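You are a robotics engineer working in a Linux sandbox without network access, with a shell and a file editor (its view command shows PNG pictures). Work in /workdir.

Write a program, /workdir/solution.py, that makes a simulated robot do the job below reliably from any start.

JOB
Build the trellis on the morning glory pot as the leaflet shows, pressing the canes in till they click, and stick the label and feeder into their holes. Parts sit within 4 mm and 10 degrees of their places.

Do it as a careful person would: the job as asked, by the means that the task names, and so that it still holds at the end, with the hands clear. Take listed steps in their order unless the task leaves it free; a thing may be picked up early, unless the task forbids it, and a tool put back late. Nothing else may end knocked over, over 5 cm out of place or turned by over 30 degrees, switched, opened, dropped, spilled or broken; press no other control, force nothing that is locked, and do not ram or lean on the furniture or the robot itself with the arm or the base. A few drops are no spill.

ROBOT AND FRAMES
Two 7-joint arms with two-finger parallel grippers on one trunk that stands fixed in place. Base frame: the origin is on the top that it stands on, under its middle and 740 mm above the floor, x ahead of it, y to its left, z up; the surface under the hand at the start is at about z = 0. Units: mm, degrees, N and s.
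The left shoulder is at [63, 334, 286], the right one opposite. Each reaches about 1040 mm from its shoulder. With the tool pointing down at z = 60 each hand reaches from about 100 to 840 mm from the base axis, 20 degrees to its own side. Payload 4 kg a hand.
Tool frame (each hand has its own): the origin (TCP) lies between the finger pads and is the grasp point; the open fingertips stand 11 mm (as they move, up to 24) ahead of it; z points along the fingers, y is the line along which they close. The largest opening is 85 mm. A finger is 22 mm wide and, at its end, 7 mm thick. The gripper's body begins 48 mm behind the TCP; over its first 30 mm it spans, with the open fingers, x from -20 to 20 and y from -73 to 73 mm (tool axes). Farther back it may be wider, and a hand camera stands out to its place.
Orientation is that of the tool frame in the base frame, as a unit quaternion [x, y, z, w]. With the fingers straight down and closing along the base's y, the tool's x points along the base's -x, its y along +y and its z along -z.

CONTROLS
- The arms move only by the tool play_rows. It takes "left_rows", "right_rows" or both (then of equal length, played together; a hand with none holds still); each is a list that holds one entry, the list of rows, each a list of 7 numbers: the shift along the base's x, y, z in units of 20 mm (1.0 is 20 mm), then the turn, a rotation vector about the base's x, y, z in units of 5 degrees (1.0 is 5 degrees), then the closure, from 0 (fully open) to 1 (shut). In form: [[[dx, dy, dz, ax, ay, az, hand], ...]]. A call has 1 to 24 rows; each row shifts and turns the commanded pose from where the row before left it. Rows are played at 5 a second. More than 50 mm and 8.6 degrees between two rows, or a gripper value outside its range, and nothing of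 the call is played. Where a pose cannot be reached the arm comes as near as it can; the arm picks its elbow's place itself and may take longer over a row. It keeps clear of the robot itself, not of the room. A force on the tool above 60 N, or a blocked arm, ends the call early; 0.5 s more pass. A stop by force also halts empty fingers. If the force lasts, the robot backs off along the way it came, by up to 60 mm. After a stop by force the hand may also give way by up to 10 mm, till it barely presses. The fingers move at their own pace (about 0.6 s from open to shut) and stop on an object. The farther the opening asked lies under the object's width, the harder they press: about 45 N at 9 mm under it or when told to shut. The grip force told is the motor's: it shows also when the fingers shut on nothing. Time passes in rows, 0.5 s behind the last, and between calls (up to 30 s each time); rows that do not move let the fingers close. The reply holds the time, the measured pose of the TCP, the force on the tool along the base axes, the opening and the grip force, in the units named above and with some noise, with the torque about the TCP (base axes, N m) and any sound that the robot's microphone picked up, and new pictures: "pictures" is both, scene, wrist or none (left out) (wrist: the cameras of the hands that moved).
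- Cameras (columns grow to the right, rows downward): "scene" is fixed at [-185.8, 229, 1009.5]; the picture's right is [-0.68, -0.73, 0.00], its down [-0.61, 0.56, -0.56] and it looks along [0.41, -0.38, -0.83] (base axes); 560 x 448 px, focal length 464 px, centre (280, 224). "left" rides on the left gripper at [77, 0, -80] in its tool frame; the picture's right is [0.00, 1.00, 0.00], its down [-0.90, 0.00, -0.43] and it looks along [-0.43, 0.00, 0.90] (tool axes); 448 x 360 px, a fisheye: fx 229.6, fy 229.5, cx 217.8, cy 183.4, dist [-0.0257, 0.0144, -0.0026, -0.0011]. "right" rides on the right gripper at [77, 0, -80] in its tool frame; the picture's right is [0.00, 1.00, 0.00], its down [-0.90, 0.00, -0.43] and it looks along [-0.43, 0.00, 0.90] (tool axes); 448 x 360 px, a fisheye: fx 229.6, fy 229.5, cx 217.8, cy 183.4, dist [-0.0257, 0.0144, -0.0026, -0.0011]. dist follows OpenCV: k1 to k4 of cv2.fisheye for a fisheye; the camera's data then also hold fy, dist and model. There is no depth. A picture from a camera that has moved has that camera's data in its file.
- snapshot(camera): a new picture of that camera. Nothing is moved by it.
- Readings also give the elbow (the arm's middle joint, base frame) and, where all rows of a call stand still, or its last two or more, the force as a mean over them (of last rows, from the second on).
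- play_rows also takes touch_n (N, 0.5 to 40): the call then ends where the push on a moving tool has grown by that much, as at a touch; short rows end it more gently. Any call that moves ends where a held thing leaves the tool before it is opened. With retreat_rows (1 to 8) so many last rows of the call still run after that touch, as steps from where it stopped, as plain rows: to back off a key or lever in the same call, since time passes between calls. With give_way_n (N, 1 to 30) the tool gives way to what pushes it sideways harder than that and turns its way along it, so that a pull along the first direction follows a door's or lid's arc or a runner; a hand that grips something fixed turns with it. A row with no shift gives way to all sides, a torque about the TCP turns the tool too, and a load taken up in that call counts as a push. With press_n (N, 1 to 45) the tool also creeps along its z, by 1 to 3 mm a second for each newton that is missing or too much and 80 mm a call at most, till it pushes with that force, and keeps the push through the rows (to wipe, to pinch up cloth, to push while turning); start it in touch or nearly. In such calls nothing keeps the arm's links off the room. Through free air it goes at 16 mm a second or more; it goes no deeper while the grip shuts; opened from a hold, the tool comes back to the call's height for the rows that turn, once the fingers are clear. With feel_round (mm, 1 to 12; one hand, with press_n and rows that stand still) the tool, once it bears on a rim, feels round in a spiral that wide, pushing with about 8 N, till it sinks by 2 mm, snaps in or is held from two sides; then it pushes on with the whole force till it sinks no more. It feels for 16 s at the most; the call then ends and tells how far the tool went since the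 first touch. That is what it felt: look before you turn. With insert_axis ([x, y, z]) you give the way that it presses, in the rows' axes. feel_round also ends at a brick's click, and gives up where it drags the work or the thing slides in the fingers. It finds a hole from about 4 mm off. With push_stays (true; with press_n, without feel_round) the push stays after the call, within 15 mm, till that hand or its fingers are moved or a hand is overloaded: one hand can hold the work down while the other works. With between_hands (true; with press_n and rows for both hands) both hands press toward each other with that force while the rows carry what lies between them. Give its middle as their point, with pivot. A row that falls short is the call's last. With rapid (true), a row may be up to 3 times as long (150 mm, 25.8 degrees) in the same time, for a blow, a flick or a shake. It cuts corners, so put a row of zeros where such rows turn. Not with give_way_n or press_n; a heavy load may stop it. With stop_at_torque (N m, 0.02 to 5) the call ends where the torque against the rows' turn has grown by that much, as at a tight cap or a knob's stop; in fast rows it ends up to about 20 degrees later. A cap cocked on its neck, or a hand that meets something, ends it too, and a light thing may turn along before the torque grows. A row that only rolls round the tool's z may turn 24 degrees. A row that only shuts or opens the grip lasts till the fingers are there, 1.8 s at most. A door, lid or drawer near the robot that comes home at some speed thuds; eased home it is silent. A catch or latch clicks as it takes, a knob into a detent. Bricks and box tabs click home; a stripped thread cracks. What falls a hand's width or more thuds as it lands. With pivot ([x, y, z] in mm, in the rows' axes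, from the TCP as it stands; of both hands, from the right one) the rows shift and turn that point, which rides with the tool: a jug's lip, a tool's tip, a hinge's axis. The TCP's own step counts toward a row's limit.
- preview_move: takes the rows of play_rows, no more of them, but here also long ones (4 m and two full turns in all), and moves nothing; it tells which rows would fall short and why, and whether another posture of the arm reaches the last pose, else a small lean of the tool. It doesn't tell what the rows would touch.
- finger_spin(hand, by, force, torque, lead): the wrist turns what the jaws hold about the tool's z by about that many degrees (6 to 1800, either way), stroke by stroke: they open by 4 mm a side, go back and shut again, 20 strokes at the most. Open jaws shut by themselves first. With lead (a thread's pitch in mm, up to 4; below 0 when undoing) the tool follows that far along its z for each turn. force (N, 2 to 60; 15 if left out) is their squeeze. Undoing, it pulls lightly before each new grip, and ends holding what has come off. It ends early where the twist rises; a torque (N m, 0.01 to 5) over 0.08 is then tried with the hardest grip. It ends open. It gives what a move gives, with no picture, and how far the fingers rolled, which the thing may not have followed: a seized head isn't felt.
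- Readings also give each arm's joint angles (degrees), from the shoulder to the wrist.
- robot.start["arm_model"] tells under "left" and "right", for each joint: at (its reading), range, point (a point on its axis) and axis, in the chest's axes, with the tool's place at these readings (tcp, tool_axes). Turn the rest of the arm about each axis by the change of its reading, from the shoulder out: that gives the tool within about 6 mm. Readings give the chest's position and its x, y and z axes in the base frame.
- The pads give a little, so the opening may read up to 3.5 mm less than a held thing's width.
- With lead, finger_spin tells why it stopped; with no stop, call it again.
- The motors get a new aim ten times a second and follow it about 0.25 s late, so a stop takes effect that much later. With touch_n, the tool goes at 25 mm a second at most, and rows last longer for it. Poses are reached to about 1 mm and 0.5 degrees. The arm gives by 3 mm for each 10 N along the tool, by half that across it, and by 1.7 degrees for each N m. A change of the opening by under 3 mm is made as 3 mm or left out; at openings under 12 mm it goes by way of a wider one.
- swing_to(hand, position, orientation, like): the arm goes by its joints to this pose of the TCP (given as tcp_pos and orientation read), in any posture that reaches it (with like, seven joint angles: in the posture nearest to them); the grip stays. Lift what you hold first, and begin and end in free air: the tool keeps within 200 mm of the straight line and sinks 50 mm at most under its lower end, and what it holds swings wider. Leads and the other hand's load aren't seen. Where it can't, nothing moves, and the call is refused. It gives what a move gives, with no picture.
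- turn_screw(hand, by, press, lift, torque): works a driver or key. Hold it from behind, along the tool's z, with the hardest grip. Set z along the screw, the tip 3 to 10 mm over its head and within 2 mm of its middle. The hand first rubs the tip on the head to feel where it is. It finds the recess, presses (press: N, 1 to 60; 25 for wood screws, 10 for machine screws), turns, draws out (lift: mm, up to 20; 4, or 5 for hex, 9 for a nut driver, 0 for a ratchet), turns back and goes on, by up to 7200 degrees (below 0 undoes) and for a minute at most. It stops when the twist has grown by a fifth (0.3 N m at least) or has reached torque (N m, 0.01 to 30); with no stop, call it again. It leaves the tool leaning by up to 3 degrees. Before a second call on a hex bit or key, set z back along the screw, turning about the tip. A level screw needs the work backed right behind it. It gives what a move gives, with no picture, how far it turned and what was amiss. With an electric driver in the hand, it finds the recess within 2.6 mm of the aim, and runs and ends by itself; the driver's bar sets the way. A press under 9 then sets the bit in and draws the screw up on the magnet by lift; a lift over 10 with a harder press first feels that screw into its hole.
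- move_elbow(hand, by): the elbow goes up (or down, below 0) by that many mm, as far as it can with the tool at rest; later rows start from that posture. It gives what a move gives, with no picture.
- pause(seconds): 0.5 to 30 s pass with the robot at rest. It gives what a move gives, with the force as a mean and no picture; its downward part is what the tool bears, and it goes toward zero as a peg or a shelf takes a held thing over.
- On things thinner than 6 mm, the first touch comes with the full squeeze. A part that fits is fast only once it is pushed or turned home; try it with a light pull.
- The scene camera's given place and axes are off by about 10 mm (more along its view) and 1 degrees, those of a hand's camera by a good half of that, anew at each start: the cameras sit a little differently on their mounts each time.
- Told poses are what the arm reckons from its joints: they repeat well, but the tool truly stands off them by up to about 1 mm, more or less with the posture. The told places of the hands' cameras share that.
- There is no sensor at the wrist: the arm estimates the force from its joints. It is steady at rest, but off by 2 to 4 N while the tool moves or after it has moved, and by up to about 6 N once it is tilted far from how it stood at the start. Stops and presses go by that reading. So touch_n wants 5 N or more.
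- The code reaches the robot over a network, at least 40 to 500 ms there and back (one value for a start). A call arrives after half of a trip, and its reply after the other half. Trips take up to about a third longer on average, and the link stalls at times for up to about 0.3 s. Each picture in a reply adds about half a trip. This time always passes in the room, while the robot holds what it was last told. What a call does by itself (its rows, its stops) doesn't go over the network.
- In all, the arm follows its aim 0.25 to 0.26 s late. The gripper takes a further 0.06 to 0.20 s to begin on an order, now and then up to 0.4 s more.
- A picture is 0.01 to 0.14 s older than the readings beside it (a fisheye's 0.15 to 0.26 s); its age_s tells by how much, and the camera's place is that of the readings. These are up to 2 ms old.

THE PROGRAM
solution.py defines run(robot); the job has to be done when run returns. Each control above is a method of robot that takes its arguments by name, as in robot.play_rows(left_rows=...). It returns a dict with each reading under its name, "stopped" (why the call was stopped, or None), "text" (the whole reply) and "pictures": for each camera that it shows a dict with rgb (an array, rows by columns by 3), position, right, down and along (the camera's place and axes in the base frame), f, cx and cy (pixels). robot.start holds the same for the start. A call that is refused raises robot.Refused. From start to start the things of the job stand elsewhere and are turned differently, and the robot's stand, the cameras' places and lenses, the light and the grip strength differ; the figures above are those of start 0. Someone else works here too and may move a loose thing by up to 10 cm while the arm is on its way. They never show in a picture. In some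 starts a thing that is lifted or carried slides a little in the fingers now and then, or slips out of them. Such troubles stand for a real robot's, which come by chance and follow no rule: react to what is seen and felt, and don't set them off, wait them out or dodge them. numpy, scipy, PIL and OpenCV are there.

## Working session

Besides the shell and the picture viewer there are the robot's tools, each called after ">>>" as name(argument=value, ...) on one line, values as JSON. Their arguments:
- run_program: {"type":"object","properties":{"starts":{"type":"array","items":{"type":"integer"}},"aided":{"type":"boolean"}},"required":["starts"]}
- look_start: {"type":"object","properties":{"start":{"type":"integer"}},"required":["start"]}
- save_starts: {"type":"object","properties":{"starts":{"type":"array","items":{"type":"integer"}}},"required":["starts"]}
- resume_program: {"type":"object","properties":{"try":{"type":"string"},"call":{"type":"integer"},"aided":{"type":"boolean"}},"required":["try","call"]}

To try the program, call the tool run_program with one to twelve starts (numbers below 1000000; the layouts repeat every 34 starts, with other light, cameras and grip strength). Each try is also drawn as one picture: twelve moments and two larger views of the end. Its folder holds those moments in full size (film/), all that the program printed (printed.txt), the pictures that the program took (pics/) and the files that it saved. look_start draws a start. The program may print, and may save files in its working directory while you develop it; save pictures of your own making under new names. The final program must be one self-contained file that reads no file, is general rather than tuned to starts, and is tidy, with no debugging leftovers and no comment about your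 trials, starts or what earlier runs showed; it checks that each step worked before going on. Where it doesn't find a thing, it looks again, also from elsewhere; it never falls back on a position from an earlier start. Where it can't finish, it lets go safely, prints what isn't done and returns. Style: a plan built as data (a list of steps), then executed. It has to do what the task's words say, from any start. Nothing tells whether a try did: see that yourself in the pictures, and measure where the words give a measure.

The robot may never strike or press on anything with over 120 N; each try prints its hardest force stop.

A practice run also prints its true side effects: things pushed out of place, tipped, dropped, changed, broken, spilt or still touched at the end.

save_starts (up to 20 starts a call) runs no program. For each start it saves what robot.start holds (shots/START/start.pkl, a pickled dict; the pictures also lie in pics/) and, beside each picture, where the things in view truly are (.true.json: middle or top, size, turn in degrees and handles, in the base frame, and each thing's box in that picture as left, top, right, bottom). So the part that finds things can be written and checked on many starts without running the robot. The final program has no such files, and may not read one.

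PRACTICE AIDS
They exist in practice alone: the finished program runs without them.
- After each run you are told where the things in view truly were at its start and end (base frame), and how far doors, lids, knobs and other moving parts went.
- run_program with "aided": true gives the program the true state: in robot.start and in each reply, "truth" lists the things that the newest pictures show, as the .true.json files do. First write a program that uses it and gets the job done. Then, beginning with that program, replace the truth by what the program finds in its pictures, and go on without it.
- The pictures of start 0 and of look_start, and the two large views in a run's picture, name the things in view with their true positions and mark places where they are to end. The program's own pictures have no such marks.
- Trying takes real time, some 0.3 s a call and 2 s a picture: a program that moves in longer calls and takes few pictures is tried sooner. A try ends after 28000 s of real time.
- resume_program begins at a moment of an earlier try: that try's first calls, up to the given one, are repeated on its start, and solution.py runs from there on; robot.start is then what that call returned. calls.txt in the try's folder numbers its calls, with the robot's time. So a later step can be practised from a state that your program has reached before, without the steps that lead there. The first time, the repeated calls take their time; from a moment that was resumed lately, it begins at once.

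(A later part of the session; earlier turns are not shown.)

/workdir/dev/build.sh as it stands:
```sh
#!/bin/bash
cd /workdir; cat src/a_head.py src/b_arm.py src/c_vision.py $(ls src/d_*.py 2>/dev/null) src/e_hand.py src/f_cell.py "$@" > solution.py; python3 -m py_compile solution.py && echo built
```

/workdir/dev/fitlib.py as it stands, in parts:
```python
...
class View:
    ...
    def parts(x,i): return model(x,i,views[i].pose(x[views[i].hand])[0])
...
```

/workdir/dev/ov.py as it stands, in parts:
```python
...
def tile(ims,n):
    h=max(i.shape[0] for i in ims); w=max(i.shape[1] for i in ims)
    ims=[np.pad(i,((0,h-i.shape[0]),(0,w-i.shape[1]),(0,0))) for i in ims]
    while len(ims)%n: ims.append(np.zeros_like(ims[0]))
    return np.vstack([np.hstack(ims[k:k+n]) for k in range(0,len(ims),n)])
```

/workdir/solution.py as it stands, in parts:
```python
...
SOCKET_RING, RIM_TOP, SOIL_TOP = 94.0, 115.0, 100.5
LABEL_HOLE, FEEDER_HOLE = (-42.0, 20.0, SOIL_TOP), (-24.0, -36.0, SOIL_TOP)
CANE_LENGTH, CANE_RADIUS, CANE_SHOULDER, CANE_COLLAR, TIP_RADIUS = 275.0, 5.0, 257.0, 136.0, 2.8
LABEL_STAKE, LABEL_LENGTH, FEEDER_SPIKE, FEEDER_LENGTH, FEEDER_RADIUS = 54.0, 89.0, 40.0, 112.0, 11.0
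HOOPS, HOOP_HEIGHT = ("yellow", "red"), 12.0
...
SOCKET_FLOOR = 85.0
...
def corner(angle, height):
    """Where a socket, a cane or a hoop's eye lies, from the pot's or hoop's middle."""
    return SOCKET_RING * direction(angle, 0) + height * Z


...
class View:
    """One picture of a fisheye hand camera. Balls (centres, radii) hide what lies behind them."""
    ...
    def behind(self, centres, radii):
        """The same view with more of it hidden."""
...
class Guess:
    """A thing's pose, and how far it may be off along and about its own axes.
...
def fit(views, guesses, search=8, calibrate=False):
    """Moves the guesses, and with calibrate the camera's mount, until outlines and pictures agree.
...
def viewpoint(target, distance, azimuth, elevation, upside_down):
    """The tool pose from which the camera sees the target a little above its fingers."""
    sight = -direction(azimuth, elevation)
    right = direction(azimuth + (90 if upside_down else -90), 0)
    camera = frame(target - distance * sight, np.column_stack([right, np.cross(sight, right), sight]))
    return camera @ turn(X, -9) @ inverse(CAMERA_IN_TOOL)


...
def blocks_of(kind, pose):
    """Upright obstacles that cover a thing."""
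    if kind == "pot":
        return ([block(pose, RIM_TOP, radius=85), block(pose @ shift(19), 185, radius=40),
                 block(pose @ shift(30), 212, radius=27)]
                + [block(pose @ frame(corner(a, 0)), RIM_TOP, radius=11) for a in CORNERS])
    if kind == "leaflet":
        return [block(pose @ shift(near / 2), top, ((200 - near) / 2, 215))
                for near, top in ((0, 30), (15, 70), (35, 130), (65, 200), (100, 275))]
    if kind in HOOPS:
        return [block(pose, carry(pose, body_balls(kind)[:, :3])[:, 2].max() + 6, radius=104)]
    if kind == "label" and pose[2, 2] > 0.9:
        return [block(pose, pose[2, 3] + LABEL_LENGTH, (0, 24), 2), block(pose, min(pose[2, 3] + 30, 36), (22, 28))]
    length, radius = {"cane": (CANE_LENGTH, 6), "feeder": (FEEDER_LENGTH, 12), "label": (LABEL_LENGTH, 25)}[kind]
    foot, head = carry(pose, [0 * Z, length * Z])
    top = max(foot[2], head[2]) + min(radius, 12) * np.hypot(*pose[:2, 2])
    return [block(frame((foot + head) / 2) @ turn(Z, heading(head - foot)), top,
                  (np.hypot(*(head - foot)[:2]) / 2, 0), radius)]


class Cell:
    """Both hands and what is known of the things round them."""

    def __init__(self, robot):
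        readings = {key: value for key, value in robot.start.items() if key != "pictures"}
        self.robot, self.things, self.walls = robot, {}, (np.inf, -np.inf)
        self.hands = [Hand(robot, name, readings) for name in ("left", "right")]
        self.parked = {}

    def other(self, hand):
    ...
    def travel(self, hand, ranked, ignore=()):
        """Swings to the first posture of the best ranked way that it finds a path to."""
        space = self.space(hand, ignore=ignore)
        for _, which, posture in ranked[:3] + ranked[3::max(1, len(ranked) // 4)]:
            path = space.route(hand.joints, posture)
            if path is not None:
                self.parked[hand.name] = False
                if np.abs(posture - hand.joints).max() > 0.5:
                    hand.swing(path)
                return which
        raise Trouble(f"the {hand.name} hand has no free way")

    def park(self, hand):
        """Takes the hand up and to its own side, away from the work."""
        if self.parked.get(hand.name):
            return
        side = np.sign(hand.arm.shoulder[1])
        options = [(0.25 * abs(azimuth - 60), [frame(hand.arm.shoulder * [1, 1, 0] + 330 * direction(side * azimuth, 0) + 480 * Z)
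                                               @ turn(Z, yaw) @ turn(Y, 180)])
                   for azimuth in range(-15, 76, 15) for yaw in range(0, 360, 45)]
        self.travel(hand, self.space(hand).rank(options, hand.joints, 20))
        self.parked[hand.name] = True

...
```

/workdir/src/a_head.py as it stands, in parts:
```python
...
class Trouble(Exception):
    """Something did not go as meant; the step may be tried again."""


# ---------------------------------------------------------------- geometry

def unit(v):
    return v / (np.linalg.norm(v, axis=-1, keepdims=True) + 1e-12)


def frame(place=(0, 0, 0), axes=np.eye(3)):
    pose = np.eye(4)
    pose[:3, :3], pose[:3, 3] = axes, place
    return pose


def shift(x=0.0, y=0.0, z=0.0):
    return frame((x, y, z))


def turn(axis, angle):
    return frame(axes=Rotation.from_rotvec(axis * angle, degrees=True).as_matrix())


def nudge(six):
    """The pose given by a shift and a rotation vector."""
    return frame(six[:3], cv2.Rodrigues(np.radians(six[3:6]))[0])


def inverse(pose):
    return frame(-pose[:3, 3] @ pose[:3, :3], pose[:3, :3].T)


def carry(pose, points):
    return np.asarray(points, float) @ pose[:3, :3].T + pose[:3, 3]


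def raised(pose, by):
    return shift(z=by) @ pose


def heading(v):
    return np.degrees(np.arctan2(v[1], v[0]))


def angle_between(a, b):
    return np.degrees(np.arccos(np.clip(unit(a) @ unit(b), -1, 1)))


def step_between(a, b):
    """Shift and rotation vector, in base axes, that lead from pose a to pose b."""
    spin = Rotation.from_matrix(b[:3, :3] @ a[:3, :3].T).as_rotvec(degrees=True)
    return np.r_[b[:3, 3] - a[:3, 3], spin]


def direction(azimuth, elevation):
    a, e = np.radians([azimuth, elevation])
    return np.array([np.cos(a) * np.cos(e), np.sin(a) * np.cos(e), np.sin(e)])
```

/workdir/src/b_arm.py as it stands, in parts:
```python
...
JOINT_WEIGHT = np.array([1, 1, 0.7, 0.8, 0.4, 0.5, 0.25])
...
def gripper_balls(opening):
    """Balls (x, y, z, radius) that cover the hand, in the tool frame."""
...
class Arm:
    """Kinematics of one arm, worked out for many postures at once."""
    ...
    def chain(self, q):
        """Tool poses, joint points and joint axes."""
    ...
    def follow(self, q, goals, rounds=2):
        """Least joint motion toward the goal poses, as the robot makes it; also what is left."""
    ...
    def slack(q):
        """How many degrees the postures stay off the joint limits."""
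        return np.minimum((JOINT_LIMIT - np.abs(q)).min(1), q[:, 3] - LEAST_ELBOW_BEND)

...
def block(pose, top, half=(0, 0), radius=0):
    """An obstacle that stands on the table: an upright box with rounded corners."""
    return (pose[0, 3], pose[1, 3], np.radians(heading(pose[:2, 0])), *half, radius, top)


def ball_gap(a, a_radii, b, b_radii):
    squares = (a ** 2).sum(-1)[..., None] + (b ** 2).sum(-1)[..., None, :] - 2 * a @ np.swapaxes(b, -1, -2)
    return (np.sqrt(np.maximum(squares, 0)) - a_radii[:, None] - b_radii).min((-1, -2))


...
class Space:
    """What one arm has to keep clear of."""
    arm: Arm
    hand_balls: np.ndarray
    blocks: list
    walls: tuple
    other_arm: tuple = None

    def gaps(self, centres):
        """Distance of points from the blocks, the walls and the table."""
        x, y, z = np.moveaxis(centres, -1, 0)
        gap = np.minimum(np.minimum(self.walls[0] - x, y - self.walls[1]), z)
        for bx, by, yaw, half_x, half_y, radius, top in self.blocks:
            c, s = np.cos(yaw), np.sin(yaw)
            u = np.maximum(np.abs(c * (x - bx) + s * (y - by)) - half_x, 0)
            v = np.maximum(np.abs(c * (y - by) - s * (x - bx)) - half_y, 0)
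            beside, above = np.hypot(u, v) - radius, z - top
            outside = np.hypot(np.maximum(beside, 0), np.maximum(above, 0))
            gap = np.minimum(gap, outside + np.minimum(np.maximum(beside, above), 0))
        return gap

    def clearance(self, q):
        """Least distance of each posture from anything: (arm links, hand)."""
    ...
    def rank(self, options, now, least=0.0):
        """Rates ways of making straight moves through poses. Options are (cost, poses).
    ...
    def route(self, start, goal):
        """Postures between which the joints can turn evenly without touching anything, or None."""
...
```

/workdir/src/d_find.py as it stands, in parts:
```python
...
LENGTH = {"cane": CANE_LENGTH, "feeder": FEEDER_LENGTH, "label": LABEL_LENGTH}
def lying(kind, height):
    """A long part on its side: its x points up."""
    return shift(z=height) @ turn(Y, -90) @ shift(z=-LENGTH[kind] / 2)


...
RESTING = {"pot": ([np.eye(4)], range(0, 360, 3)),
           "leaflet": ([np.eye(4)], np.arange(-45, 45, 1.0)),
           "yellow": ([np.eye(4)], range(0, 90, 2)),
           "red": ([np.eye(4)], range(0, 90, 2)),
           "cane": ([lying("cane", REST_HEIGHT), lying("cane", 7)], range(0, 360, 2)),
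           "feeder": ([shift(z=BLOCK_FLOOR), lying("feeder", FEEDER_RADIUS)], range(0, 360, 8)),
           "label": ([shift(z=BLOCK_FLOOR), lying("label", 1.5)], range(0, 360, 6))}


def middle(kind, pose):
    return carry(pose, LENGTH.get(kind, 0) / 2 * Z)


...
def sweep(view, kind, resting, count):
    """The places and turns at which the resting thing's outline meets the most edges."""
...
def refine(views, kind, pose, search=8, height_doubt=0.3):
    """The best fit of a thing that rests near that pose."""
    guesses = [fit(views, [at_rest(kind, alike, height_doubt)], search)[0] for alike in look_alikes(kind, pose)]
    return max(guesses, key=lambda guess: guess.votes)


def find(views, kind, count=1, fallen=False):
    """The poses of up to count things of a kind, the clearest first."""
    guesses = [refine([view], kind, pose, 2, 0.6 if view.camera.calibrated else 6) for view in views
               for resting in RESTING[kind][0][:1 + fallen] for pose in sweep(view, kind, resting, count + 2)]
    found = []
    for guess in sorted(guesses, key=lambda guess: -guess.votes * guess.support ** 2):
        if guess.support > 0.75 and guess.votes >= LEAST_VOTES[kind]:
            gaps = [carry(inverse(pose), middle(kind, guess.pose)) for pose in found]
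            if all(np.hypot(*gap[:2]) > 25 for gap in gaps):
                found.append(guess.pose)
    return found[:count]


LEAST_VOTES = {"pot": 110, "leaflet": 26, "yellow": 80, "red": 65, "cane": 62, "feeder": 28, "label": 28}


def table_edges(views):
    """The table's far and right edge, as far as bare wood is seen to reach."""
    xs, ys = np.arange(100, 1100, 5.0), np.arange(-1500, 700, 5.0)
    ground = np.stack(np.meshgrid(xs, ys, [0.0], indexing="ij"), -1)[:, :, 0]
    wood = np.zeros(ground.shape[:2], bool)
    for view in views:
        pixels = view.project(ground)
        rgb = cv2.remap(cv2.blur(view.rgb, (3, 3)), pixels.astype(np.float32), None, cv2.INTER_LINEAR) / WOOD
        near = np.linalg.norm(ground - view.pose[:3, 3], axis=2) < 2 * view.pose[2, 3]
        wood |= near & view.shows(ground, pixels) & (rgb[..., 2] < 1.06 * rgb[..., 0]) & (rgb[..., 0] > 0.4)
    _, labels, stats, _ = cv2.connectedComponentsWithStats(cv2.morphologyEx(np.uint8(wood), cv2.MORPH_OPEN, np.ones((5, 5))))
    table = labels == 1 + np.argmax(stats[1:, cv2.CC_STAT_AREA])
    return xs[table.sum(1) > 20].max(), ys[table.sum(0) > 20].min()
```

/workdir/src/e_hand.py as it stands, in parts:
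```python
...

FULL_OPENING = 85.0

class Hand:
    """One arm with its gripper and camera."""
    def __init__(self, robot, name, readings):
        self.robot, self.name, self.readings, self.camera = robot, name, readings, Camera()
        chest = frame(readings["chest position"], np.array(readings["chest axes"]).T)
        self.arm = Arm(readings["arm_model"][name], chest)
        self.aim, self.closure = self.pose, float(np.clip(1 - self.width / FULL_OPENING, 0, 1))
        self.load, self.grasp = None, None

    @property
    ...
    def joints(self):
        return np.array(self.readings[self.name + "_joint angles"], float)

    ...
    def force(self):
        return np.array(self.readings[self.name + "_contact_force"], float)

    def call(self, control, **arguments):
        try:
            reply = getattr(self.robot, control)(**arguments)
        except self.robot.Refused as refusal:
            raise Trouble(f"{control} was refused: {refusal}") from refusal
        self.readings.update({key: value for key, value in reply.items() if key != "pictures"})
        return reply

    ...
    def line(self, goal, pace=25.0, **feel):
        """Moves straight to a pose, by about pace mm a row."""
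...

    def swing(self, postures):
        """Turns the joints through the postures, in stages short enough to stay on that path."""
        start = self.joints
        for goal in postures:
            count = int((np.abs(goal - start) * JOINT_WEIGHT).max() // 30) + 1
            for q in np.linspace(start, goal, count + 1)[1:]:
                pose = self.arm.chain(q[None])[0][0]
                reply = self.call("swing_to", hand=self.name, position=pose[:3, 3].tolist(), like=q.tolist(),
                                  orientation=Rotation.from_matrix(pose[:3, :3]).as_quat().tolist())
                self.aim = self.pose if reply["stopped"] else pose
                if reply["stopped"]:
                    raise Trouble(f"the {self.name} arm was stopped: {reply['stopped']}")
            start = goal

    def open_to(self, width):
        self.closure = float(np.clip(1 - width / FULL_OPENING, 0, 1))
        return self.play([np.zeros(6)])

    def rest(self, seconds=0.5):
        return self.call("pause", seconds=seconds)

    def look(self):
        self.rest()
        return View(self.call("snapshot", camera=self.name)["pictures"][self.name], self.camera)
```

```bash
cd /workdir; python3 - <<'EOF'
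p='src/a_head.py'; s=open(p).read()
s=s.replace('''the step may be tried again."""
''','''the step may be tried again."""


class Refusal(Trouble):
    """The robot refused a call; nothing has moved."""
''')
s=s.replace('''def direction(''','''def apart(a, b):
    """Distance and angle between two poses."""
    return np.linalg.norm(step_between(a, b).reshape(2, 3), axis=1)


def direction(''')
open(p,'w').write(s)
p='src/b_arm.py'; s=open(p).read()
s=s.replace('''    walls: tuple
    other_arm: tuple = None
''','''    walls: tuple
    floor: float
    other_arm: tuple = None
''').replace('y - self.walls[1]), z)','y - self.walls[1]), z - self.floor)').replace('the walls and the table."""','the walls and the floor."""')
open(p,'w').write(s)

p='src/e_hand.py'; s=open(p).read()
s=s.replace('''        self.load, self.grasp = None, None
''','''        self.load, self.grasp = None, None      # name of the held part; tool pose in its frame
        self.planned, self.parked = [], False   # poses it is about to pass; whether it is out of the way
''')
s=s.replace('raise Trouble(f"{control} was refused','raise Refusal(f"{control} was refused')
a=s.index('    def swing(self'); b=s.index('    def open_to')
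s=s[:a]+'''    def feel_to(self, goal):
        """Moves straight until a light touch. Returns how far the goal still is."""
        self.line(goal, 5, touch_n=TOUCH)
        return apart(self.pose, goal)[0]

    def swing(self, postures):
        """Turns the joints through the postures, in stages short enough to stay on that path."""
        for start, goal in zip([self.joints] + postures, postures):
            count = int((np.abs(goal - start) * JOINT_WEIGHT).max() // 30) + 1
            for q in np.linspace(start, goal, count + 1)[1:]:
                self.swing_stage(q)

    def swing_stage(self, q, halvings=2):
        pose = self.arm.chain(q[None])[0][0]
        try:
            reply = self.call("swing_to", hand=self.name, position=pose[:3, 3].tolist(), like=q.tolist(),
                              orientation=Rotation.from_matrix(pose[:3, :3]).as_quat().tolist())
        except Refusal:
            if halvings:
                for part in ((self.joints + q) / 2, q):
                    self.swing_stage(part, halvings - 1)
            else:
                self.line(pose)
            return
        self.aim = self.pose if reply["stopped"] else pose
        if reply["stopped"]:
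            raise Trouble(f"the {self.name} arm was stopped: {reply['stopped']}")

'''+s[b:]
a=s.index('    def look(self)')
s=s[:a]+'''    def balls(self, hand_balls):
        """Balls that cover the arm as it stands and wherever it is about to go."""
        postures = [self.joints[None]]
        for pose in self.planned:
            postures.append(self.arm.follow(postures[-1], pose[None], 4)[0])
        centres, radii = self.arm.balls(np.vstack(postures), hand_balls)
        return centres.reshape(-1, 3), np.tile(radii, len(postures))

    def silhouette(self):
        centres, radii = self.arm.balls(self.joints[None], gripper_balls(self.width))
        return centres[0], radii


'''
s=s.replace('FULL_OPENING = 85.0','FULL_OPENING, TOUCH = 85.0, 8.0')
open(p,'w').write(s)
EOF
cat > src/f_cell.py <<'EOF'
# ---------------------------------------------------------------- the work place

CAMERA_IN_TOOL = frame((77, 0, -80), Rotation.from_matrix(
    np.column_stack([Y, (-0.9026, 0, -0.4306), (-0.4306, 0, 0.9026)])).as_matrix())
ABOVE_ALL, ABOVE_SMALL_PARTS, ABOVE_FLAT_PARTS = 280.0, 125.0, 35.0


def kind_of(name):
    return name.split()[0]


def viewpoint(target, distance, azimuth, elevation, upside_down):
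    """The tool pose from which the camera sees the target a little above its fingers."""
    sight = -direction(azimuth, elevation)
    right = direction(azimuth + (90 if upside_down else -90), 0)
    camera = frame(target - distance * sight, np.column_stack([right, np.cross(sight, right), sight]))
    return camera @ turn(X, -9) @ inverse(CAMERA_IN_TOOL)


def body_balls(kind, pose):
    """Balls (x, y, z, radius) that cover a thing."""
    if kind in HOOPS:
        balls = [(*corner(a, 6), 10) for a in range(0, 360, 9)]
    else:
        balls = {"pot": [(0, 0, 62, 82), (22, 0, 165, 48)],
                 "leaflet": [(z / 2 - 71, y, z - 5, 36) for y in range(-180, 181, 45) for z in range(30, 265, 45)],
                 "label": [(0, 0, z, 8) for z in (6, 20, 34, 48)] + [(0, y, 72, 18) for y in (-12, 12)],
                 "feeder": [(0, 0, z, 6) for z in (5, 17, 29)] + [(0, 0, z, 13) for z in (50, 67, 84, 101)],
                 "cane": [(0, 0, z, 8) for z in np.linspace(6, CANE_LENGTH - 6, 22)]}[kind]
    balls = np.array(balls, float)
    return np.column_stack([carry(pose, balls[:, :3]), balls[:, 3]])


def blocks_of(kind, pose):
    """Upright obstacles that cover a thing."""
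    if kind == "pot":
        return ([block(pose, RIM_TOP, radius=85), block(pose @ shift(19), 185, radius=40),
                 block(pose @ shift(30), 212, radius=27)]
                + [block(pose @ frame(corner(a, 0)), RIM_TOP, radius=11) for a in CORNERS])
    if kind == "leaflet":
        return [block(pose @ shift(near / 2), top, ((200 - near) / 2, 215))
                for near, top in ((0, 30), (15, 70), (35, 130), (65, 200), (100, 275))]
    if kind == "holder":
        return [block(pose, 36, (22, 92))]
    if kind in HOOPS:
        return [block(pose, body_balls(kind, pose)[:, 2].max() + 6, radius=104)]
    if kind == "label" and pose[2, 2] > 0.9:
        return [block(pose, pose[2, 3] + LABEL_LENGTH, (0, 24), 2)]
    foot, head = carry(pose, [0 * Z, LENGTH[kind] * Z])
    radius = {"cane": 6, "feeder": 12, "label": 25}[kind]
    top = max(foot[2], head[2]) + min(radius, 12) * np.hypot(*pose[:2, 2])
    return [block(frame((foot + head) / 2) @ turn(Z, heading(head - foot)), top,
                  (np.hypot(*(head - foot)[:2]) / 2, 0), radius)]


class Cell:
    """Both hands and what is known of the things round them."""

    def __init__(self, robot):
        readings = {key: value for key, value in robot.start.items() if key != "pictures"}
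        self.hands = [Hand(robot, name, readings) for name in ("left", "right")]
        self.things, self.seats = {}, {}    # poses: in the base frame; of fitted parts, in the pot's frame
        self.first_views = [self.view_of(hand, robot.start["pictures"][hand.name]) for hand in self.hands]
        self.floor, self.walls = ABOVE_ALL, None
        self.measure_table(self.first_views)

    def measure_table(self, views):
        far, right = table_edges(views)
        self.walls = (far, right - 10)

    def set_pot(self, pose):
        self.things["pot"] = pose = shift(*pose[:2, 3]) @ turn(Z, heading(pose[:2, 0]))
        self.things.update({name: pose @ seat for name, seat in self.seats.items()})

    def other(self, hand):
        return self.hands[hand is self.hands[0]]

    def by_distance(self, point):
        return sorted(self.hands, key=lambda hand: np.linalg.norm(hand.arm.shoulder - point))

    # ------------------------------------------------ moving

    @staticmethod
    def loaded_balls(hand):
        balls = gripper_balls(hand.width)
        return np.vstack([balls, body_balls(kind_of(hand.load), inverse(hand.grasp))]) if hand.load else balls

    def blocks(self, ignore=()):
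        mast = [block(np.eye(4), 1200, radius=45), block(np.eye(4), 80, (90, 30), 5)]
        away = [*ignore, *(hand.load for hand in self.hands)]
        return mast + [b for name, pose in self.things.items() if name not in away for b in blocks_of(kind_of(name), pose)]

    def space(self, hand):
        """What the hand and its load must avoid on the way."""
        other = self.other(hand)
        return Space(hand.arm, self.loaded_balls(hand), self.blocks(), self.walls, self.floor,
                     other.balls(self.loaded_balls(other)))

    def work_space(self, hand, opening, part):
        """What the hand must avoid while it handles the part, the other arm being parked."""
        other_base = block(frame(self.other(hand).arm.shoulder), 520, radius=80)
        return Space(hand.arm, gripper_balls(opening), self.blocks([part]) + [other_base], self.walls, 0.0)

    def travel(self, hand, ranked):
        """Swings to the first posture of the best ranked way that it finds a path to."""
        space = self.space(hand)
        for _, which, posture in ranked[:3] + ranked[3::max(1, len(ranked) // 4)]:
            if np.abs(posture - hand.joints).max() < 0.5:
                return which
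            path = space.route(hand.joints, posture) if min(space.clearance(posture[None])) > -3 else None
            if path is not None:
                hand.parked = False
                hand.swing(path)
                return which
        raise Trouble(f"the {hand.name} hand has no free way")

    def park(self, hand):
        """Takes the hand up and to its own side, away from the work."""
        if not hand.parked:
            side, above_base = np.sign(hand.arm.shoulder[1]), hand.arm.shoulder * [1, 1, 0] + 520 * Z
            options = [(0.25 * abs(azimuth - 60),
                        [frame(above_base + 310 * direction(side * azimuth, 0)) @ turn(Z, yaw) @ turn(Y, 180)])
                       for azimuth in range(-15, 76, 15) for yaw in range(0, 360, 45)]
            self.travel(hand, self.space(hand).rank(options, hand.joints, 12))
            hand.parked = True

    # ------------------------------------------------ looking

    def view_of(self, hand, picture):
        return View(picture, hand.camera, map(np.concatenate, zip(*(h.silhouette() for h in self.hands))))

    def look(self, hand):
        hand.rest()
        return self.view_of(hand, hand.call("snapshot", camera=hand.name)["pictures"][hand.name])

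    def past_known(self, view):
        """The view without what the leaflet, the pot and the fitted parts hide."""
        balls = [body_balls(kind_of(name), self.things[name]) for name in ("leaflet", "pot", *self.seats) if name in self.things]
        return view.behind(np.vstack(balls)[:, :3], np.vstack(balls)[:, 3]) if balls else view

    def look_at(self, hand, target, distances, elevations, sights=(), dislike=lambda way: 0, seen=None):
        """A picture of the target; the first distance and elevation are liked best.

        The first of the sights must be in free view, the others should be; the thing named seen hides nothing.
        """
        space, options = self.space(hand), []
        hiding, other_arm = replace(space, blocks=self.blocks([seen]), floor=-50), self.other(hand).silhouette()
        steps = np.r_[np.arange(14.0, 60, 5), np.arange(60.0, 450, 15)][:, None]
        for distance, elevation, azimuth in itertools.product(distances, elevations, range(0, 360, 15)):
            way = direction(azimuth, elevation)
            cost = 0.1 * abs(distance - distances[0]) + 0.4 * abs(elevation - elevations[0]) + dislike(way)
            for number, sight in enumerate(sights):
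                ray = sight + np.minimum(steps, distance - 30) * unit(target + distance * way - sight)
                if min(hiding.gaps(ray).min(), ball_gap(ray, np.zeros(len(ray)), *other_arm)) < 1:
                    cost += 25 if number else np.inf
            if np.isfinite(cost):
                options += [(cost + 3 * flip, [viewpoint(target, distance, azimuth, elevation, flip)]) for flip in (0, 1)]
        self.travel(hand, space.rank(options, hand.joints, 15) if options else [])
        return self.look(hand)

    def look_round(self, hand, target, count, spread, distances, elevations, sights=(), dislike=lambda way: 0):
        """Pictures of the target from directions that differ, if possible, by the spread."""
        views = []

        def sameness(way):
            angles = np.array([angle_between(way, view.pose[:3, 3] - target) for view in views])
            return dislike(way) + 1.5 * np.maximum(spread - np.minimum(angles, 180 - angles), 0).sum()

        for _ in range(count):
            views.append(self.look_at(hand, target, distances, elevations, sights, sameness))
        return views

    def spot(self, name, views, fallen=False):
        """Notes where the thing is if the views show it."""
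        kind = kind_of(name)
        found = find(views if kind in ("pot", "leaflet") else list(map(self.past_known, views)), kind, fallen)
        if found is not None and kind == "pot":
            self.set_pot(found)
        elif found is not None:
            self.things[name] = found
        return found is not None

    def search(self, name, near, fallen=False):
        """Looks over the table, place by place, until the thing is found."""
        places = [np.array([x, y, 0.0]) for x in (250, self.walls[0] - 180) for y in np.arange(self.walls[1] + 220, 600, 280)]
        for place in [near * [1, 1, 0]] + sorted(places, key=lambda place: np.linalg.norm(place - near)):
            for hand in self.by_distance(place):
                try:
                    if not hand.load:
                        self.park(self.other(hand))
                        view = self.look_at(hand, place, (420, 500, 580), (80, 65, 50))
                        if self.spot(name, [view], fallen):
                            return
                        break
                except Trouble:
                    continue
        raise Trouble(f"the {name} is not to be seen")

    def calibrate(self, hand):
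        """Finds how the hand's camera sits on its mount, from pictures all round the pot."""
        self.park(self.other(hand))
        views = self.look_round(hand, carry(self.things["pot"], 110 * Z), 4, 50, (220, 260, 310, 380), (60, 75, 45, 35))
        pot, = fit(views, [Guess("pot", self.things["pot"], (20, 20, 0.3, 0, 0, 10))], 16, calibrate=True)
        if pot.support < 0.6:
            hand.camera.mount = np.eye(4)
            self.spot("pot", views[-1:])
            raise Trouble(f"the {hand.name} camera's pictures of the pot don't agree")
        hand.camera.calibrated = True
        self.set_pot(pot.pose)
        return views


EOF
python3 - <<'EOF'
p='/workdir/src/d_find.py'; s=open(p).read()
a=s.index('def find('); b=s.index('LEAST_VOTES =')
s=s[:a]+'''def find(views, kind, fallen=False):
    """The pose of the clearest thing of that kind, or None."""
    guesses = [refine([view], kind, pose, 2, 1 if view.camera.calibrated else 6) for view in views
               for resting in RESTING[kind][0][:1 + fallen] for pose in sweep(view, kind, resting, 4)]
    clear = [guess for guess in guesses if guess.support > 0.75 and guess.votes >= LEAST_VOTES[kind]]
    return max(clear, key=lambda guess: guess.votes * guess.support ** 2).pose if clear else None


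'''+s[b:]
a=s.index('LEAST_VOTES ='); b=s.index('def table_edges'); lv=s[a:b].strip(); s=s[:a]+s[b:]
s=s.replace('''range(0, 360, 6))}
''','''range(0, 360, 6))}
'''+lv+'\n')
open(p,'w').write(s)
EOF
cat > src/g_job.py <<'EOF'
# ---------------------------------------------------------------- how each part is handled

GATE, HOVER, LIFT, NEAR = 50.0, 18.0, 120.0, 50.0   # heights above the mouth (two) and above the grasp (two)
ATTEMPTS = 8


@dataclass(frozen=True)
class Handling:
    grasps: list        # (cost, tool pose in the part's frame)
    opening: float      # of the fingers before they grip
    thickness: float    # between the fingers
    turns: list         # (cost, angle) by which the fitted part may be turned
    depth: float        # how far it travels from first meeting its place
    push: float = 0.0   # force that takes it home
    clicks: bool = False


def pinch(contact, reach, tilt=0.0):
    """The tool pose that grips at contact, reach mm ahead of the TCP, along its z and closing along its y."""
    return contact @ turn(Y, tilt) @ shift(z=-reach)


DOWN = turn(Y, 180)
LABEL_GRASPS = ([(0.3 * abs(tilt), pinch(shift(z=77) @ turn(Z, yaw) @ DOWN, 12, tilt))
                 for yaw in (90, 270) for tilt in range(-45, 46, 15)])
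FEEDER_GRASPS = [(0.3 * abs(tilt), pinch(shift(z=FEEDER_LENGTH - 16) @ turn(Z, yaw) @ DOWN, 15 if abs(tilt) > 60 else 10, tilt))
                 for yaw in range(0, 360, 30) for tilt in (0, 25, -25, 50, -50, 90, -90)]
CANE_GRASPS = [(0.4 * abs(tilt) + 0.6 * abs(roll), pinch(shift(z=196) @ turn(Z, roll) @ turn(Y, -90) @ turn(Z, flip), 18, tilt))
               for flip in (0, 180) for tilt in (0, 20, -20) for roll in (0, 20, -20)]
HOOP_GRASPS = [(0.0, pinch(frame(corner(a + off, 6)) @ turn(Z, a + off + flip) @ DOWN, 20))
               for a in CORNERS for off in (38, 45, 52) for flip in (90, 270)]
QUARTERS = [(0, a) for a in range(0, 360, 90)]

HANDLING = {
    "label": Handling(LABEL_GRASPS, 24, 3, [(0, 0), (30, 180)], 30, push=12),
    "feeder": Handling(FEEDER_GRASPS, 44, 22, [(30 * (a > 0), a) for a in range(0, 360, 30)], 30, push=12),
    "cane": Handling(CANE_GRASPS, 28, 10, [(0, a) for a in range(0, 360, 15)], RIM_TOP - SOCKET_FLOOR, 40, clicks=True),
    "yellow": Handling(HOOP_GRASPS, 24, 4, QUARTERS, CANE_LENGTH - CANE_COLLAR),
    "red": Handling(HOOP_GRASPS, 24, 4, QUARTERS, CANE_LENGTH - CANE_SHOULDER),
}

# Ways in which a part may have slid between the pads, in the tool frame; the likeliest first.
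SLIDES = [shift(x, 0, 15 + z) @ turn(Y, tilt) @ shift(z=-15)
          for x, z in ((0, 0), (10, 0), (-10, 0), (0, 8)) for tilt in (0, 4, -4, 9, -9, 16, -16, 25, -25)]


def picking(kind, pose, grasp):
    return [raised(pose @ grasp, LIFT), pose @ grasp]


def fitting(kind, seat, grasp):
    """The tool's poses: over the seat, with the part home, and drawn back."""
    home, depth = seat @ grasp, HANDLING[kind].depth
    return [raised(home, depth + GATE), home, home @ shift(z=-(depth + 70 if kind in HOOPS else 70))]


def fitting_options(kind, seat, grasp):
    return [(cost, fitting(kind, seat @ turn(Z, angle), grasp)) for cost, angle in HANDLING[kind].turns]


# ---------------------------------------------------------------- the job

class Builder:
    """Carries out the steps of the plan."""

    def __init__(self, robot):
        self.cell, self.last_seen = Cell(robot), {}

    def survey(self):
        """Finds the tall things, calibrates both cameras, then finds the parts."""
        cell, ahead = self.cell, np.array([400.0, 0, 0])
        views = list(cell.first_views)
        for name in ("pot", "leaflet"):
            if name not in cell.things and not cell.spot(name, views):
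                cell.search(name, ahead)
        cell.floor = ABOVE_SMALL_PARTS
        for hand in reversed(cell.by_distance(cell.things["pot"][:3, 3])):
            if not hand.camera.calibrated:
                views += cell.calibrate(hand)
        cell.measure_table(cell.first_views)
        cell.spot("leaflet", cell.first_views)
        for kind in HANDLING:
            if not cell.spot(kind, cell.first_views) and not cell.spot(kind, views[2:]):
                cell.search(kind, cell.things["pot"][:3, 3])
            self.last_seen[kind] = middle(kind, cell.things[kind])
        del cell.things["cane"]
        cell.things["holder"], cell.floor = cell.things["label"], ABOVE_FLAT_PARTS

    def install(self, name, seat):
        """Fetches a part, unless a hand has it, fits it to its seat on the pot and checks the result."""
        hand = next((hand for hand in self.cell.hands if hand.load == name), None) or self.fetch(name, seat)
        place = self.present(hand, seat)
        self.insert(hand, place)
        self.let_go(hand, hand.planned[-1])
        self.check_seated(self.cell.other(hand), name, place)

    # ------------------------------------------------ fetching

    def sight(self, name):
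        """Finds the loose part and returns a close picture of it, taken from its side."""
        cell, kind = self.cell, kind_of(name)
        for _ in range(3):
            target = self.last_seen[kind]
            face = cell.things[name][:3, 0] if kind == "label" and name in cell.things else None
            for hand in cell.by_distance(target):
                try:
                    cell.park(cell.other(hand))
                    view = cell.look_at(hand, target, (270, 320, 380) if kind in HOOPS + ("cane",) else (200, 250, 320),
                                        (55, 45, 68, 80), [target + 10 * Z], seen=name,
                                        dislike=lambda way: 0 if face is None else 80 * (1 - abs(way @ face)))
                except Trouble:
                    continue
                if cell.spot(name, [view], fallen=True):
                    self.last_seen[kind] = middle(kind, cell.things[name])
                    return view
                break
            cell.things.pop(name, None)
            cell.search(name, target, fallen=True)
            self.last_seen[kind] = middle(kind, cell.things[name])
        raise Trouble(f"the {name} can't be seen from close by")

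    def choose_grasp(self, name, seat):
        """The hand and grasp that serve best both to pick the part and to fit it."""
        cell, kind, choices = self.cell, kind_of(name), []
        handling = HANDLING[kind]
        for hand in cell.hands:
            space, picks = cell.work_space(hand, handling.opening, name), {}
            options = [(cost, picking(kind, cell.things[name], grasp)) for cost, grasp in handling.grasps]
            for cost, which, _ in space.rank(options, hand.joints):
                picks.setdefault(which, cost)
            for which, cost in list(picks.items())[:24]:
                if choices and cost > min(choice[0] for choice in choices):
                    break
                grasp = handling.grasps[which][1]
                fits = space.rank(fitting_options(kind, cell.things["pot"] @ seat, grasp), hand.joints, 2)
                if fits:
                    choices.append((cost + fits[0][0], hand, grasp))
        if not choices:
            raise Trouble(f"no hand can both pick and fit the {name}")
        return min(choices, key=lambda choice: choice[0])[1:]

    def fetch(self, name, seat):
        cell, kind = self.cell, kind_of(name)
        handling, side_view = HANDLING[kind], self.sight(name)
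        pose = cell.things[name]
        hand, grasp = self.choose_grasp(name, seat)
        cell.park(cell.other(hand))
        hand.open_to(handling.opening)
        cell.travel(hand, cell.work_space(hand, handling.opening, name).rank([(0, picking(kind, pose, grasp))], hand.joints))
        if hand.feel_to(raised(pose @ grasp, NEAR)) > 3:
            raise Trouble(f"something is in the way to the {name}")
        part = refine([side_view, cell.look(hand)], kind, pose, 5, 3 if kind == "cane" else 0.3)
        if part.support < 0.5 or (apart(part.pose, pose) > (12, 8)).any():
            raise Trouble(f"the {name} is not as it was seen")
        hand.line(raised(part.pose @ grasp, NEAR - 15), 10)
        short = hand.feel_to(part.pose @ grasp)
        if short > 4:
            raise Trouble(f"the fingers don't get round the {name}")
        hand.open_to(0)
        hand.load, hand.grasp = name, inverse(part.pose) @ hand.pose
        self.check_grip(hand)
        hand.line(raised(hand.aim, 40), 8)
        hand.line(raised(hand.aim, LIFT - 40))
        self.check_grip(hand)
        return hand

    @staticmethod
    def check_grip(hand):
        thickness = HANDLING[kind_of(hand.load)].thickness
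        if not max(thickness - 3.5, 1.2) < hand.width < thickness + 4:
            raise Trouble(f"the {hand.load} is not between the fingers")

    # ------------------------------------------------ fitting

    def present(self, hand, seat):
        """Holds the part over its seat, measures both with the other hand, and returns the seat's pose."""
        cell, kind = self.cell, kind_of(hand.load)
        handling, watcher = HANDLING[kind], cell.other(hand)
        cell.park(watcher)
        options = fitting_options(kind, cell.things["pot"] @ seat, hand.grasp)
        which = cell.travel(hand, cell.work_space(hand, handling.opening, hand.load).rank(options, hand.joints, 2))
        self.check_grip(hand)
        seat = seat @ turn(Z, handling.turns[which][1])
        hand.planned = options[which][1][1:]
        if hand.feel_to(raised(hand.planned[0], handling.depth + HOVER)) > 3:
            raise Trouble(f"the {hand.load} touches too early")
        foot = (hand.pose @ inverse(hand.grasp))[:3, 3]
        watcher.open_to(FULL_OPENING)
        if kind in HOOPS:
            views = cell.look_round(watcher, foot - 15 * Z, 2, 55, (230, 270, 320, 380), (40, 30, 55, 20))
        else:
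            views = cell.look_round(watcher, foot + 10 * Z, 2, 65, (170, 210, 260, 320), (35, 25, 50), [foot + 3 * Z, foot + 40 * Z])
        self.check_grip(hand)
        place = self.measure(hand, views) @ seat
        if (apart(place @ hand.grasp, hand.planned[0]) > (20, 6)).any():
            raise Trouble(f"the {hand.load} or the pot has shifted")
        return place

    def measure(self, hand, views):
        """Finds how the part really sits in the hand; returns the pot's pose as these views show it."""
        cell, kind = self.cell, kind_of(hand.load)
        base, = fit(views, [Guess("pot", cell.things["pot"], (15, 15, 1, 0, 0, 8))])
        if base.support < 0.5 and kind not in HOOPS:
            if not cell.spot("pot", views):
                cell.search("pot", cell.things["pot"][:3, 3])
            raise Trouble("the pot has moved")
        cell.set_pot(base.pose)
        best = None
        for slide in SLIDES:
            guesses = [Guess("tips", cell.things["pot"], (4, 4, 2, 0, 0, 2)) if kind in HOOPS else replace(base),
                       Guess(kind, hand.pose @ slide @ inverse(hand.grasp), (8, 8, 8, 5, 5, 4 if kind in HOOPS + ("label",) else 0))]
            fit(views, guesses, 6)
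            if best is None or guesses[1].votes > best[1].votes:
                best = guesses
            if best[1].support > 0.75:
                break
        if min(guess.support for guess in best) < 0.45:
            raise Trouble(f"the {hand.load} can't be made out in the hand")
        hand.grasp = inverse(best[1].pose) @ hand.pose
        return best[0].pose

    def insert(self, hand, place):
        """Lowers the part into its place and presses it home."""
        handling = HANDLING[kind_of(hand.load)]
        home = place @ hand.grasp
        hand.line(raised(home, handling.depth + HOVER - 4), 6)
        hand.line(raised(home, handling.depth + 4), 5)
        hand.rest()
        unloaded = hand.force[2]
        if hand.feel_to(raised(home, -3 if handling.push else 1)) > 9:
            raise Trouble(f"the {hand.load} doesn't go in")
        clicked = False
        for _ in range(16 if handling.push else 0):
            clicked |= "snap" in hand.line(raised(hand.aim, -2), 1)["text"]
            if hand.force[2] - unloaded > handling.push or clicked:
                break
        if handling.clicks and not clicked:
            raise Trouble(f"the {hand.load} doesn't click")
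        hand.line(frame(hand.aim[:3, 3] * [1, 1, 0] + hand.pose[2, 3] * Z, hand.aim[:3, :3]))

    def let_go(self, hand, away):
        name = hand.load
        self.cell.things[name] = hand.pose @ inverse(hand.grasp)
        hand.open_to(HANDLING[kind_of(name)].opening)
        hand.load, hand.planned = None, []
        hand.line(hand.aim @ shift(z=-np.linalg.norm(away[:3, 3] - hand.aim[:3, 3])), 15)

    def check_seated(self, watcher, name, place):
        cell, kind = self.cell, kind_of(name)
        view = cell.look(watcher)
        part, = fit([view], [Guess(kind, place, (1, 1, 8, 3, 3, 2), 0 if kind in HOOPS else RIM_TOP + 2)], 4)
        cell.seats[name] = inverse(cell.things["pot"]) @ place
        cell.set_pot(cell.things["pot"])

    # ------------------------------------------------ ending

    def recover(self):
        """Backs out of whatever went wrong."""
        for hand in self.cell.hands:
            hand.planned = []

    def withdraw(self):
        for hand in self.cell.hands:
            self.cell.park(hand)


@dataclass(frozen=True)
class Step:
    title: str
    action: object
    arguments: tuple = ()


PLAN = [
    Step("find the pot and the parts", Builder.survey),
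    Step("stick the label into its slot", Builder.install, ("label", frame(LABEL_HOLE) @ shift(z=-HANDLING["label"].depth))),
    Step("stick the feeder into its hole", Builder.install, ("feeder", frame(FEEDER_HOLE) @ shift(z=-HANDLING["feeder"].depth))),
    *(Step(f"press cane {number} into its socket", Builder.install, (f"cane {number}", frame(corner(angle, SOCKET_FLOOR))))
      for number, angle in enumerate((315, 45, 225, 135), 1)),
    Step("slide the yellow hoop down to the collars", Builder.install, ("yellow", shift(z=SOCKET_FLOOR + CANE_COLLAR))),
    Step("set the red hoop on the tips", Builder.install, ("red", shift(z=SOCKET_FLOOR + CANE_SHOULDER))),
    Step("take the hands clear", Builder.withdraw),
]


EOF
cat > dev/mock.py <<'EOF'
import sys; sys.path.insert(0,'/workdir')
import pickle,json,time,numpy as np, solution as S
from solution import *
np.set_printoptions(precision=1,suppress=True,linewidth=200)
class Mock:
    Refused=RuntimeError
    def __init__(s,st):
        s.start=st; s.r={k:v for k,v in st.items() if k!='pictures'}; s.n=0; s.swings=0
        s.H={n:Hand(None,n,dict(s.r)) for n in('left','right')}; s.pose={n:s.H[n].pose for n in s.H}; s.cell=None; s.minslack=99
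    def out(s): s.n+=1; return dict(s.r,stopped=None,text='heard: snap')
    def set(s,h,q,p):
        s.pose[h]=p; s.r[h+'_joint angles']=list(q); s.r[h+'_tcp_pos']=list(p[:3,3]); s.r[h+'_orientation']=list(Rotation.from_matrix(p[:3,:3]).as_quat())
    def swing_to(s,hand,position,orientation,like):
        s.swings+=1; s.set(hand,like,frame(position,Rotation.from_quat(orientation).as_matrix())); return s.out()
    def play_rows(s,**k):
        h='left' if 'left_rows' in k else 'right'; q=np.array([s.r[h+'_joint angles']]); p=s.pose[h]
        for row in k[h+'_rows'][0]:
            st=np.array(row[:6])*[20,20,20,5,5,5]; p=frame(p[:3,3]+st[:3],nudge(st)[:3,:3]@p[:3,:3]); q,left=s.H[h].arm.follow(q,p[None],4)
            s.minslack=min(s.minslack,Arm.slack(q)[0]); w=85*(1-row[6])
        s.set(h,q[0],p); s.r[h+'_grip_width']=w if w>1 else s.thick; s.r[h+'_contact_force']=[0,0,0]; return s.out()
    def pause(s,seconds): return s.out()
    def snapshot(s,camera):
        c=s.pose[camera]@CAMERA_IN_TOOL; pic=dict(s.start['pictures'][camera],position=c[:3,3],right=c[:3,0],down=c[:3,1],along=c[:3,2]); return dict(s.out(),pictures={camera:pic})
def truth(s):
    T=json.load(open(f'/workdir/shots/{s}/truth.json')); t=lambda n:[a for a in T if a['name']==n]; th={}
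    a=t('morning glory pot')[0]; th['pot']=[shift(*a['centre'][:2])@turn(Z,a['yaw']+90)]
    for n in('yellow','red'): a=t(n+' hoop')[0]; th[n]=[shift(*a['centre'][:2])@turn(Z,a['yaw'])]
    for n in('label','feeder'): a=t('plant '+n)[0]; th[n]=[shift(*a['centre'][:2],6)@turn(Z,a['yaw']+90)]
    a=t('trellis leaflet')[0]; th['leaflet']=[shift(*a['centre'][:2])@turn(Z,a['yaw']+90)]
    th['cane']=[shift(*a['centre'][:2])@turn(Z,(a['yaw']+90)%180-90+90)@lying('cane',16.5) for a in t('green cane')]
    return th
def fake_fit(views,guesses,*a,**k):
    for g in guesses: g.support,g.votes=1,100
    return guesses
def play(s,verbose=True):
    st=pickle.load(open(f'/workdir/shots/{s}/start.pkl','rb')); th=truth(s); rob=Mock(st); b=Builder(rob); cell=b.cell
    S.fit=fake_fit; S.find=lambda views,kind,fallen=False: th[kind][(len(cell.seats)-2)%len(th[kind]) if kind=='cane' else 0]
    info=[]; lr=Cell.look_round; cg=Builder.choose_grasp
    def look_round(self,hand,target,*a,**k):
        V=lr(self,hand,target,*a,**k); W=[v.pose[:3,3]-target for v in V]
        info.append(f"{hand.name[0]}[{max(min(a,180-a) for a in [angle_between(u,w) for u in W for w in W]):.0f}d {max(map(np.linalg.norm,W)):.0f}]"); return V
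    def choose(self,name,seat):
        h,g=cg(self,name,seat); k=[i for i,x in enumerate(HANDLING[kind_of(name)].grasps) if x[1] is g][0]; info.append(f'{name[0]}{name[-1]}:{h.name[0].upper()}{k}'); return h,g
    Cell.look_round=look_round; Builder.choose_grasp=choose; t0=time.time()
    try:
        for step in PLAN:
            if step.arguments: rob.thick=HANDLING[kind_of(step.arguments[0])].thickness
            step.action(b,*step.arguments)
        res='OK'
    except Trouble as e: res=f'FAIL {step.title}: {e}'
    Cell.look_round=lr; Builder.choose_grasp=cg
    print(s,res,f'calls {rob.n} sw {rob.swings} slack {rob.minslack:.0f} {time.time()-t0:.0f}s',' '.join(info) if verbose else '',flush=True)
if __name__=='__main__':
    for s in map(int,sys.argv[1:]): play(s)
EOF
dev/build.sh src/g_job.py; export OMP_NUM_THREADS=1 OPENBLAS_NUM_THREADS=1; (python3 dev/mock.py 5 0 > /tmp/o1 2>&1 & python3 dev/mock.py 3 24 > /tmp/o2 2>&1; wait); cat /tmp/o1 /tmp/o2
```

```text
built
5 FAIL find the pot and the parts: the left hand has no free way calls 0 sw 0 slack 99 0s 
0 FAIL find the pot and the parts: the right hand has no free way calls 0 sw 0 slack 99 0s 
3 FAIL find the pot and the parts: the right hand has no free way calls 0 sw 0 slack 99 0s 
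24 FAIL find the pot and the parts: the left hand has no free way calls 0 sw 0 slack 99 0s 
```

```bash
cd /workdir; cat > /tmp/t.py <<'EOF'
import sys; sys.path.insert(0,'/workdir/dev')
from mock import *
st=pickle.load(open('shots/5/start.pkl','rb')); b=Builder(Mock(st)); c=b.cell; print(c.walls); c.floor=125
h=c.hands[0]; sp=c.space(h); print(sp.clearance(h.joints[None]))
ab=h.arm.shoulder*[1,1,0]+520*Z
P=np.array([frame(ab+310*direction(60,0))@turn(Z,y)@turn(Y,180) for y in range(0,360,45)])
w,s,q=h.arm.postures(P,np.arange(-75,76,15.)); print(len(q)); print(sp.clearance(q))
EOF
python3 /tmp/t.py
```

```text
(np.float64(745.0), np.float64(-455.0))
(array([134.6]), array([215.9]))
0
(array([], dtype=float64), array([], dtype=float64))
```

```bash
cd /workdir; python3 - <<'EOF'
p='src/f_cell.py'; s=open(p).read()
a=s.index('            side, above_base ='); b=s.index('            self.travel(hand, self.space(hand).rank(options, hand.joints, 12))')
s=s[:a]+'''            side, above_base = np.sign(hand.arm.shoulder[1]), hand.arm.shoulder * [1, 1, 0] + 540 * Z
            options = [(0.3 * abs(azimuth - 60), [frame(above_base) @ turn(Z, side * azimuth) @ shift(330) @ turn(Y, 145) @ turn(Z, roll)])
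                       for azimuth in range(-15, 76, 15) for roll in range(0, 360, 45)]
'''+s[b:]
s=s.replace('''    def blocks(self, ignore=()):
        mast = [block(np.eye(4), 1200, radius=45), block(np.eye(4), 80, (90, 30), 5)]
''','''    def blocks(self, hand, ignore=()):
        mast = [block(np.eye(4), 1200, radius=45), block(np.eye(4), 80, (90, 30), 5),
                block(frame(self.other(hand).arm.shoulder), 350, radius=70)]
''').replace('away = [*ignore, *(hand.load for hand in self.hands)]','away = [*ignore, *(h.load for h in self.hands)]')
s=s.replace('self.blocks(), self.walls','self.blocks(hand), self.walls').replace('self.blocks([part]) +','self.blocks(hand, [part]) +').replace('self.blocks([seen])','self.blocks(hand, [seen])')
s=s.replace('other_base = block(frame(self.other(hand).arm.shoulder), 520, radius=80)','other_base = block(frame(self.other(hand).arm.shoulder), 750, radius=90)')
open(p,'w').write(s)
EOF
dev/build.sh src/g_job.py; export OMP_NUM_THREADS=1 OPENBLAS_NUM_THREADS=1; (python3 dev/mock.py 5 0 > /tmp/o1 2>&1 & python3 dev/mock.py 3 24 > /tmp/o2 2>&1; wait); cat /tmp/o1 /tmp/o2
```

```text
built
5 FAIL stick the label into its slot: no hand can both pick and fit the label calls 48 sw 30 slack 99 7s r[85d 220] l[85d 220]
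0 FAIL stick the label into its slot: no hand can both pick and fit the label calls 44 sw 26 slack 99 6s l[84d 220] r[85d 220]
3 FAIL stick the label into its slot: no hand can both pick and fit the label calls 45 sw 27 slack 99 4s l[32d 310] r[85d 220]
24 FAIL stick the label into its slot: no hand can both pick and fit the label calls 42 sw 24 slack 99 33s r[84d 220] l[85d 220]
```

```bash
cd /workdir; cat > /tmp/t.py <<'EOF'
import sys; sys.path.insert(0,'/workdir/dev')
from mock import *
st=pickle.load(open('shots/5/start.pkl','rb')); b=Builder(Mock(st)); c=b.cell; th=truth(5)
c.things={k:v[0] for k,v in th.items()}; c.things['holder']=c.things['label']
for kind,step in (('label',PLAN[1]),('feeder',PLAN[2])):
  h=c.hands[1]; sp=c.work_space(h,HANDLING[kind].opening,kind)
  for cost,g in HANDLING[kind].grasps[:14]:
    home=c.things['pot']@step.arguments[1]@g; B=sp.hand_balls; gp=sp.gaps(carry(home,B[:,:3]))-B[:,3]
    print(kind,cost,home[:3,2],gp.min().round(1),B[gp.argmin()],len(sp.rank([(0,picking(kind,c.things[kind],g))],h.joints)),len(sp.rank(fitting_options(kind,c.things['pot']@step.arguments[1],g),h.joints,2)))
EOF
python3 /tmp/t.py
```

```text
label 13.5 [ 0.   0.7 -0.7] -20.4 [  0.  -25.  -25.5  17. ] 0 0
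label 9.0 [ 0.   0.5 -0.9] -21.0 [  0.  -25.  -25.5  17. ] 22 0
label 4.5 [ 0.   0.3 -1. ] -18.2 [  0.  -25.  -25.5  17. ] 22 0
label 0.0 [ 0.  0. -1.] -15.8 [  0.  -25.  -25.5  17. ] 23 0
label 4.5 [-0.  -0.3 -1. ] -10.3 [  0.  -25.  -25.5  17. ] 20 0
label 9.0 [-0.  -0.5 -0.9] -4.1 [  0.  -25.  -25.5  17. ] 12 0
label 13.5 [-0.  -0.7 -0.7] 0.6 [  5.5 -16.   17.5   6. ] 0 0
label 13.5 [-0.  -0.7 -0.7] 0.6 [-5.5 16.  17.5  6. ] 0 0
label 9.0 [-0.  -0.5 -0.9] -4.1 [  0.   25.  -25.5  17. ] 12 0
label 4.5 [-0.  -0.3 -1. ] -10.3 [  0.   25.  -25.5  17. ] 20 0
label 0.0 [-0. -0. -1.] -15.8 [  0.   25.  -25.5  17. ] 23 0
label 4.5 [ 0.   0.3 -1. ] -18.2 [  0.   25.  -25.5  17. ] 22 0
label 9.0 [ 0.   0.5 -0.9] -21.0 [  0.   25.  -25.5  17. ] 22 0
label 13.5 [ 0.   0.7 -0.7] -20.4 [  0.   25.  -25.5  17. ] 0 0
feeder 0.0 [ 0.  0. -1.] -7.2 [-5.5 26.  16.1  6. ] 12 27
feeder 7.5 [-0.4  0.  -0.9] -12.4 [-5.5 26.  -5.9  6. ] 6 13
feeder 7.5 [ 0.4  0.  -0.9] -9.2 [-5.5 26.  16.1  6. ] 8 11
feeder 15.0 [-0.8  0.  -0.6] -19.2 [  0.   48.4 -55.8  16. ] 0 10
feeder 15.0 [ 0.8  0.  -0.6] -9.8 [-5.5 26.  16.1  6. ] 8 10
feeder 27.0 [-1.  0. -0.] -35.5 [  0.   35.  -26.9  17. ] 0 0
feeder 27.0 [ 1.  0. -0.] -2.9 [ 5.5 26.  16.1  6. ] 0 0
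feeder 0.0 [ 0.  0. -1.] 6.3 [-5.5 26.  16.1  6. ] 14 27
feeder 7.5 [-0.4 -0.2 -0.9] -0.5 [  0.   35.  -26.9  17. ] 4 13
feeder 7.5 [ 0.4  0.2 -0.9] 4.4 [-5.5 26.  16.1  6. ] 18 11
feeder 15.0 [-0.7 -0.4 -0.6] -17.9 [  0.   0. -75.  27.] 0 10
feeder 15.0 [ 0.7  0.4 -0.6] 3.8 [-5.5 26.  16.1  6. ] 0 10
feeder 27.0 [-0.9 -0.5 -0. ] -30.9 [  0.   0. -75.  27.] 0 0
feeder 27.0 [ 0.9  0.5 -0. ] 10.5 [ 5.5 26.  16.1  6. ] 0 0
```

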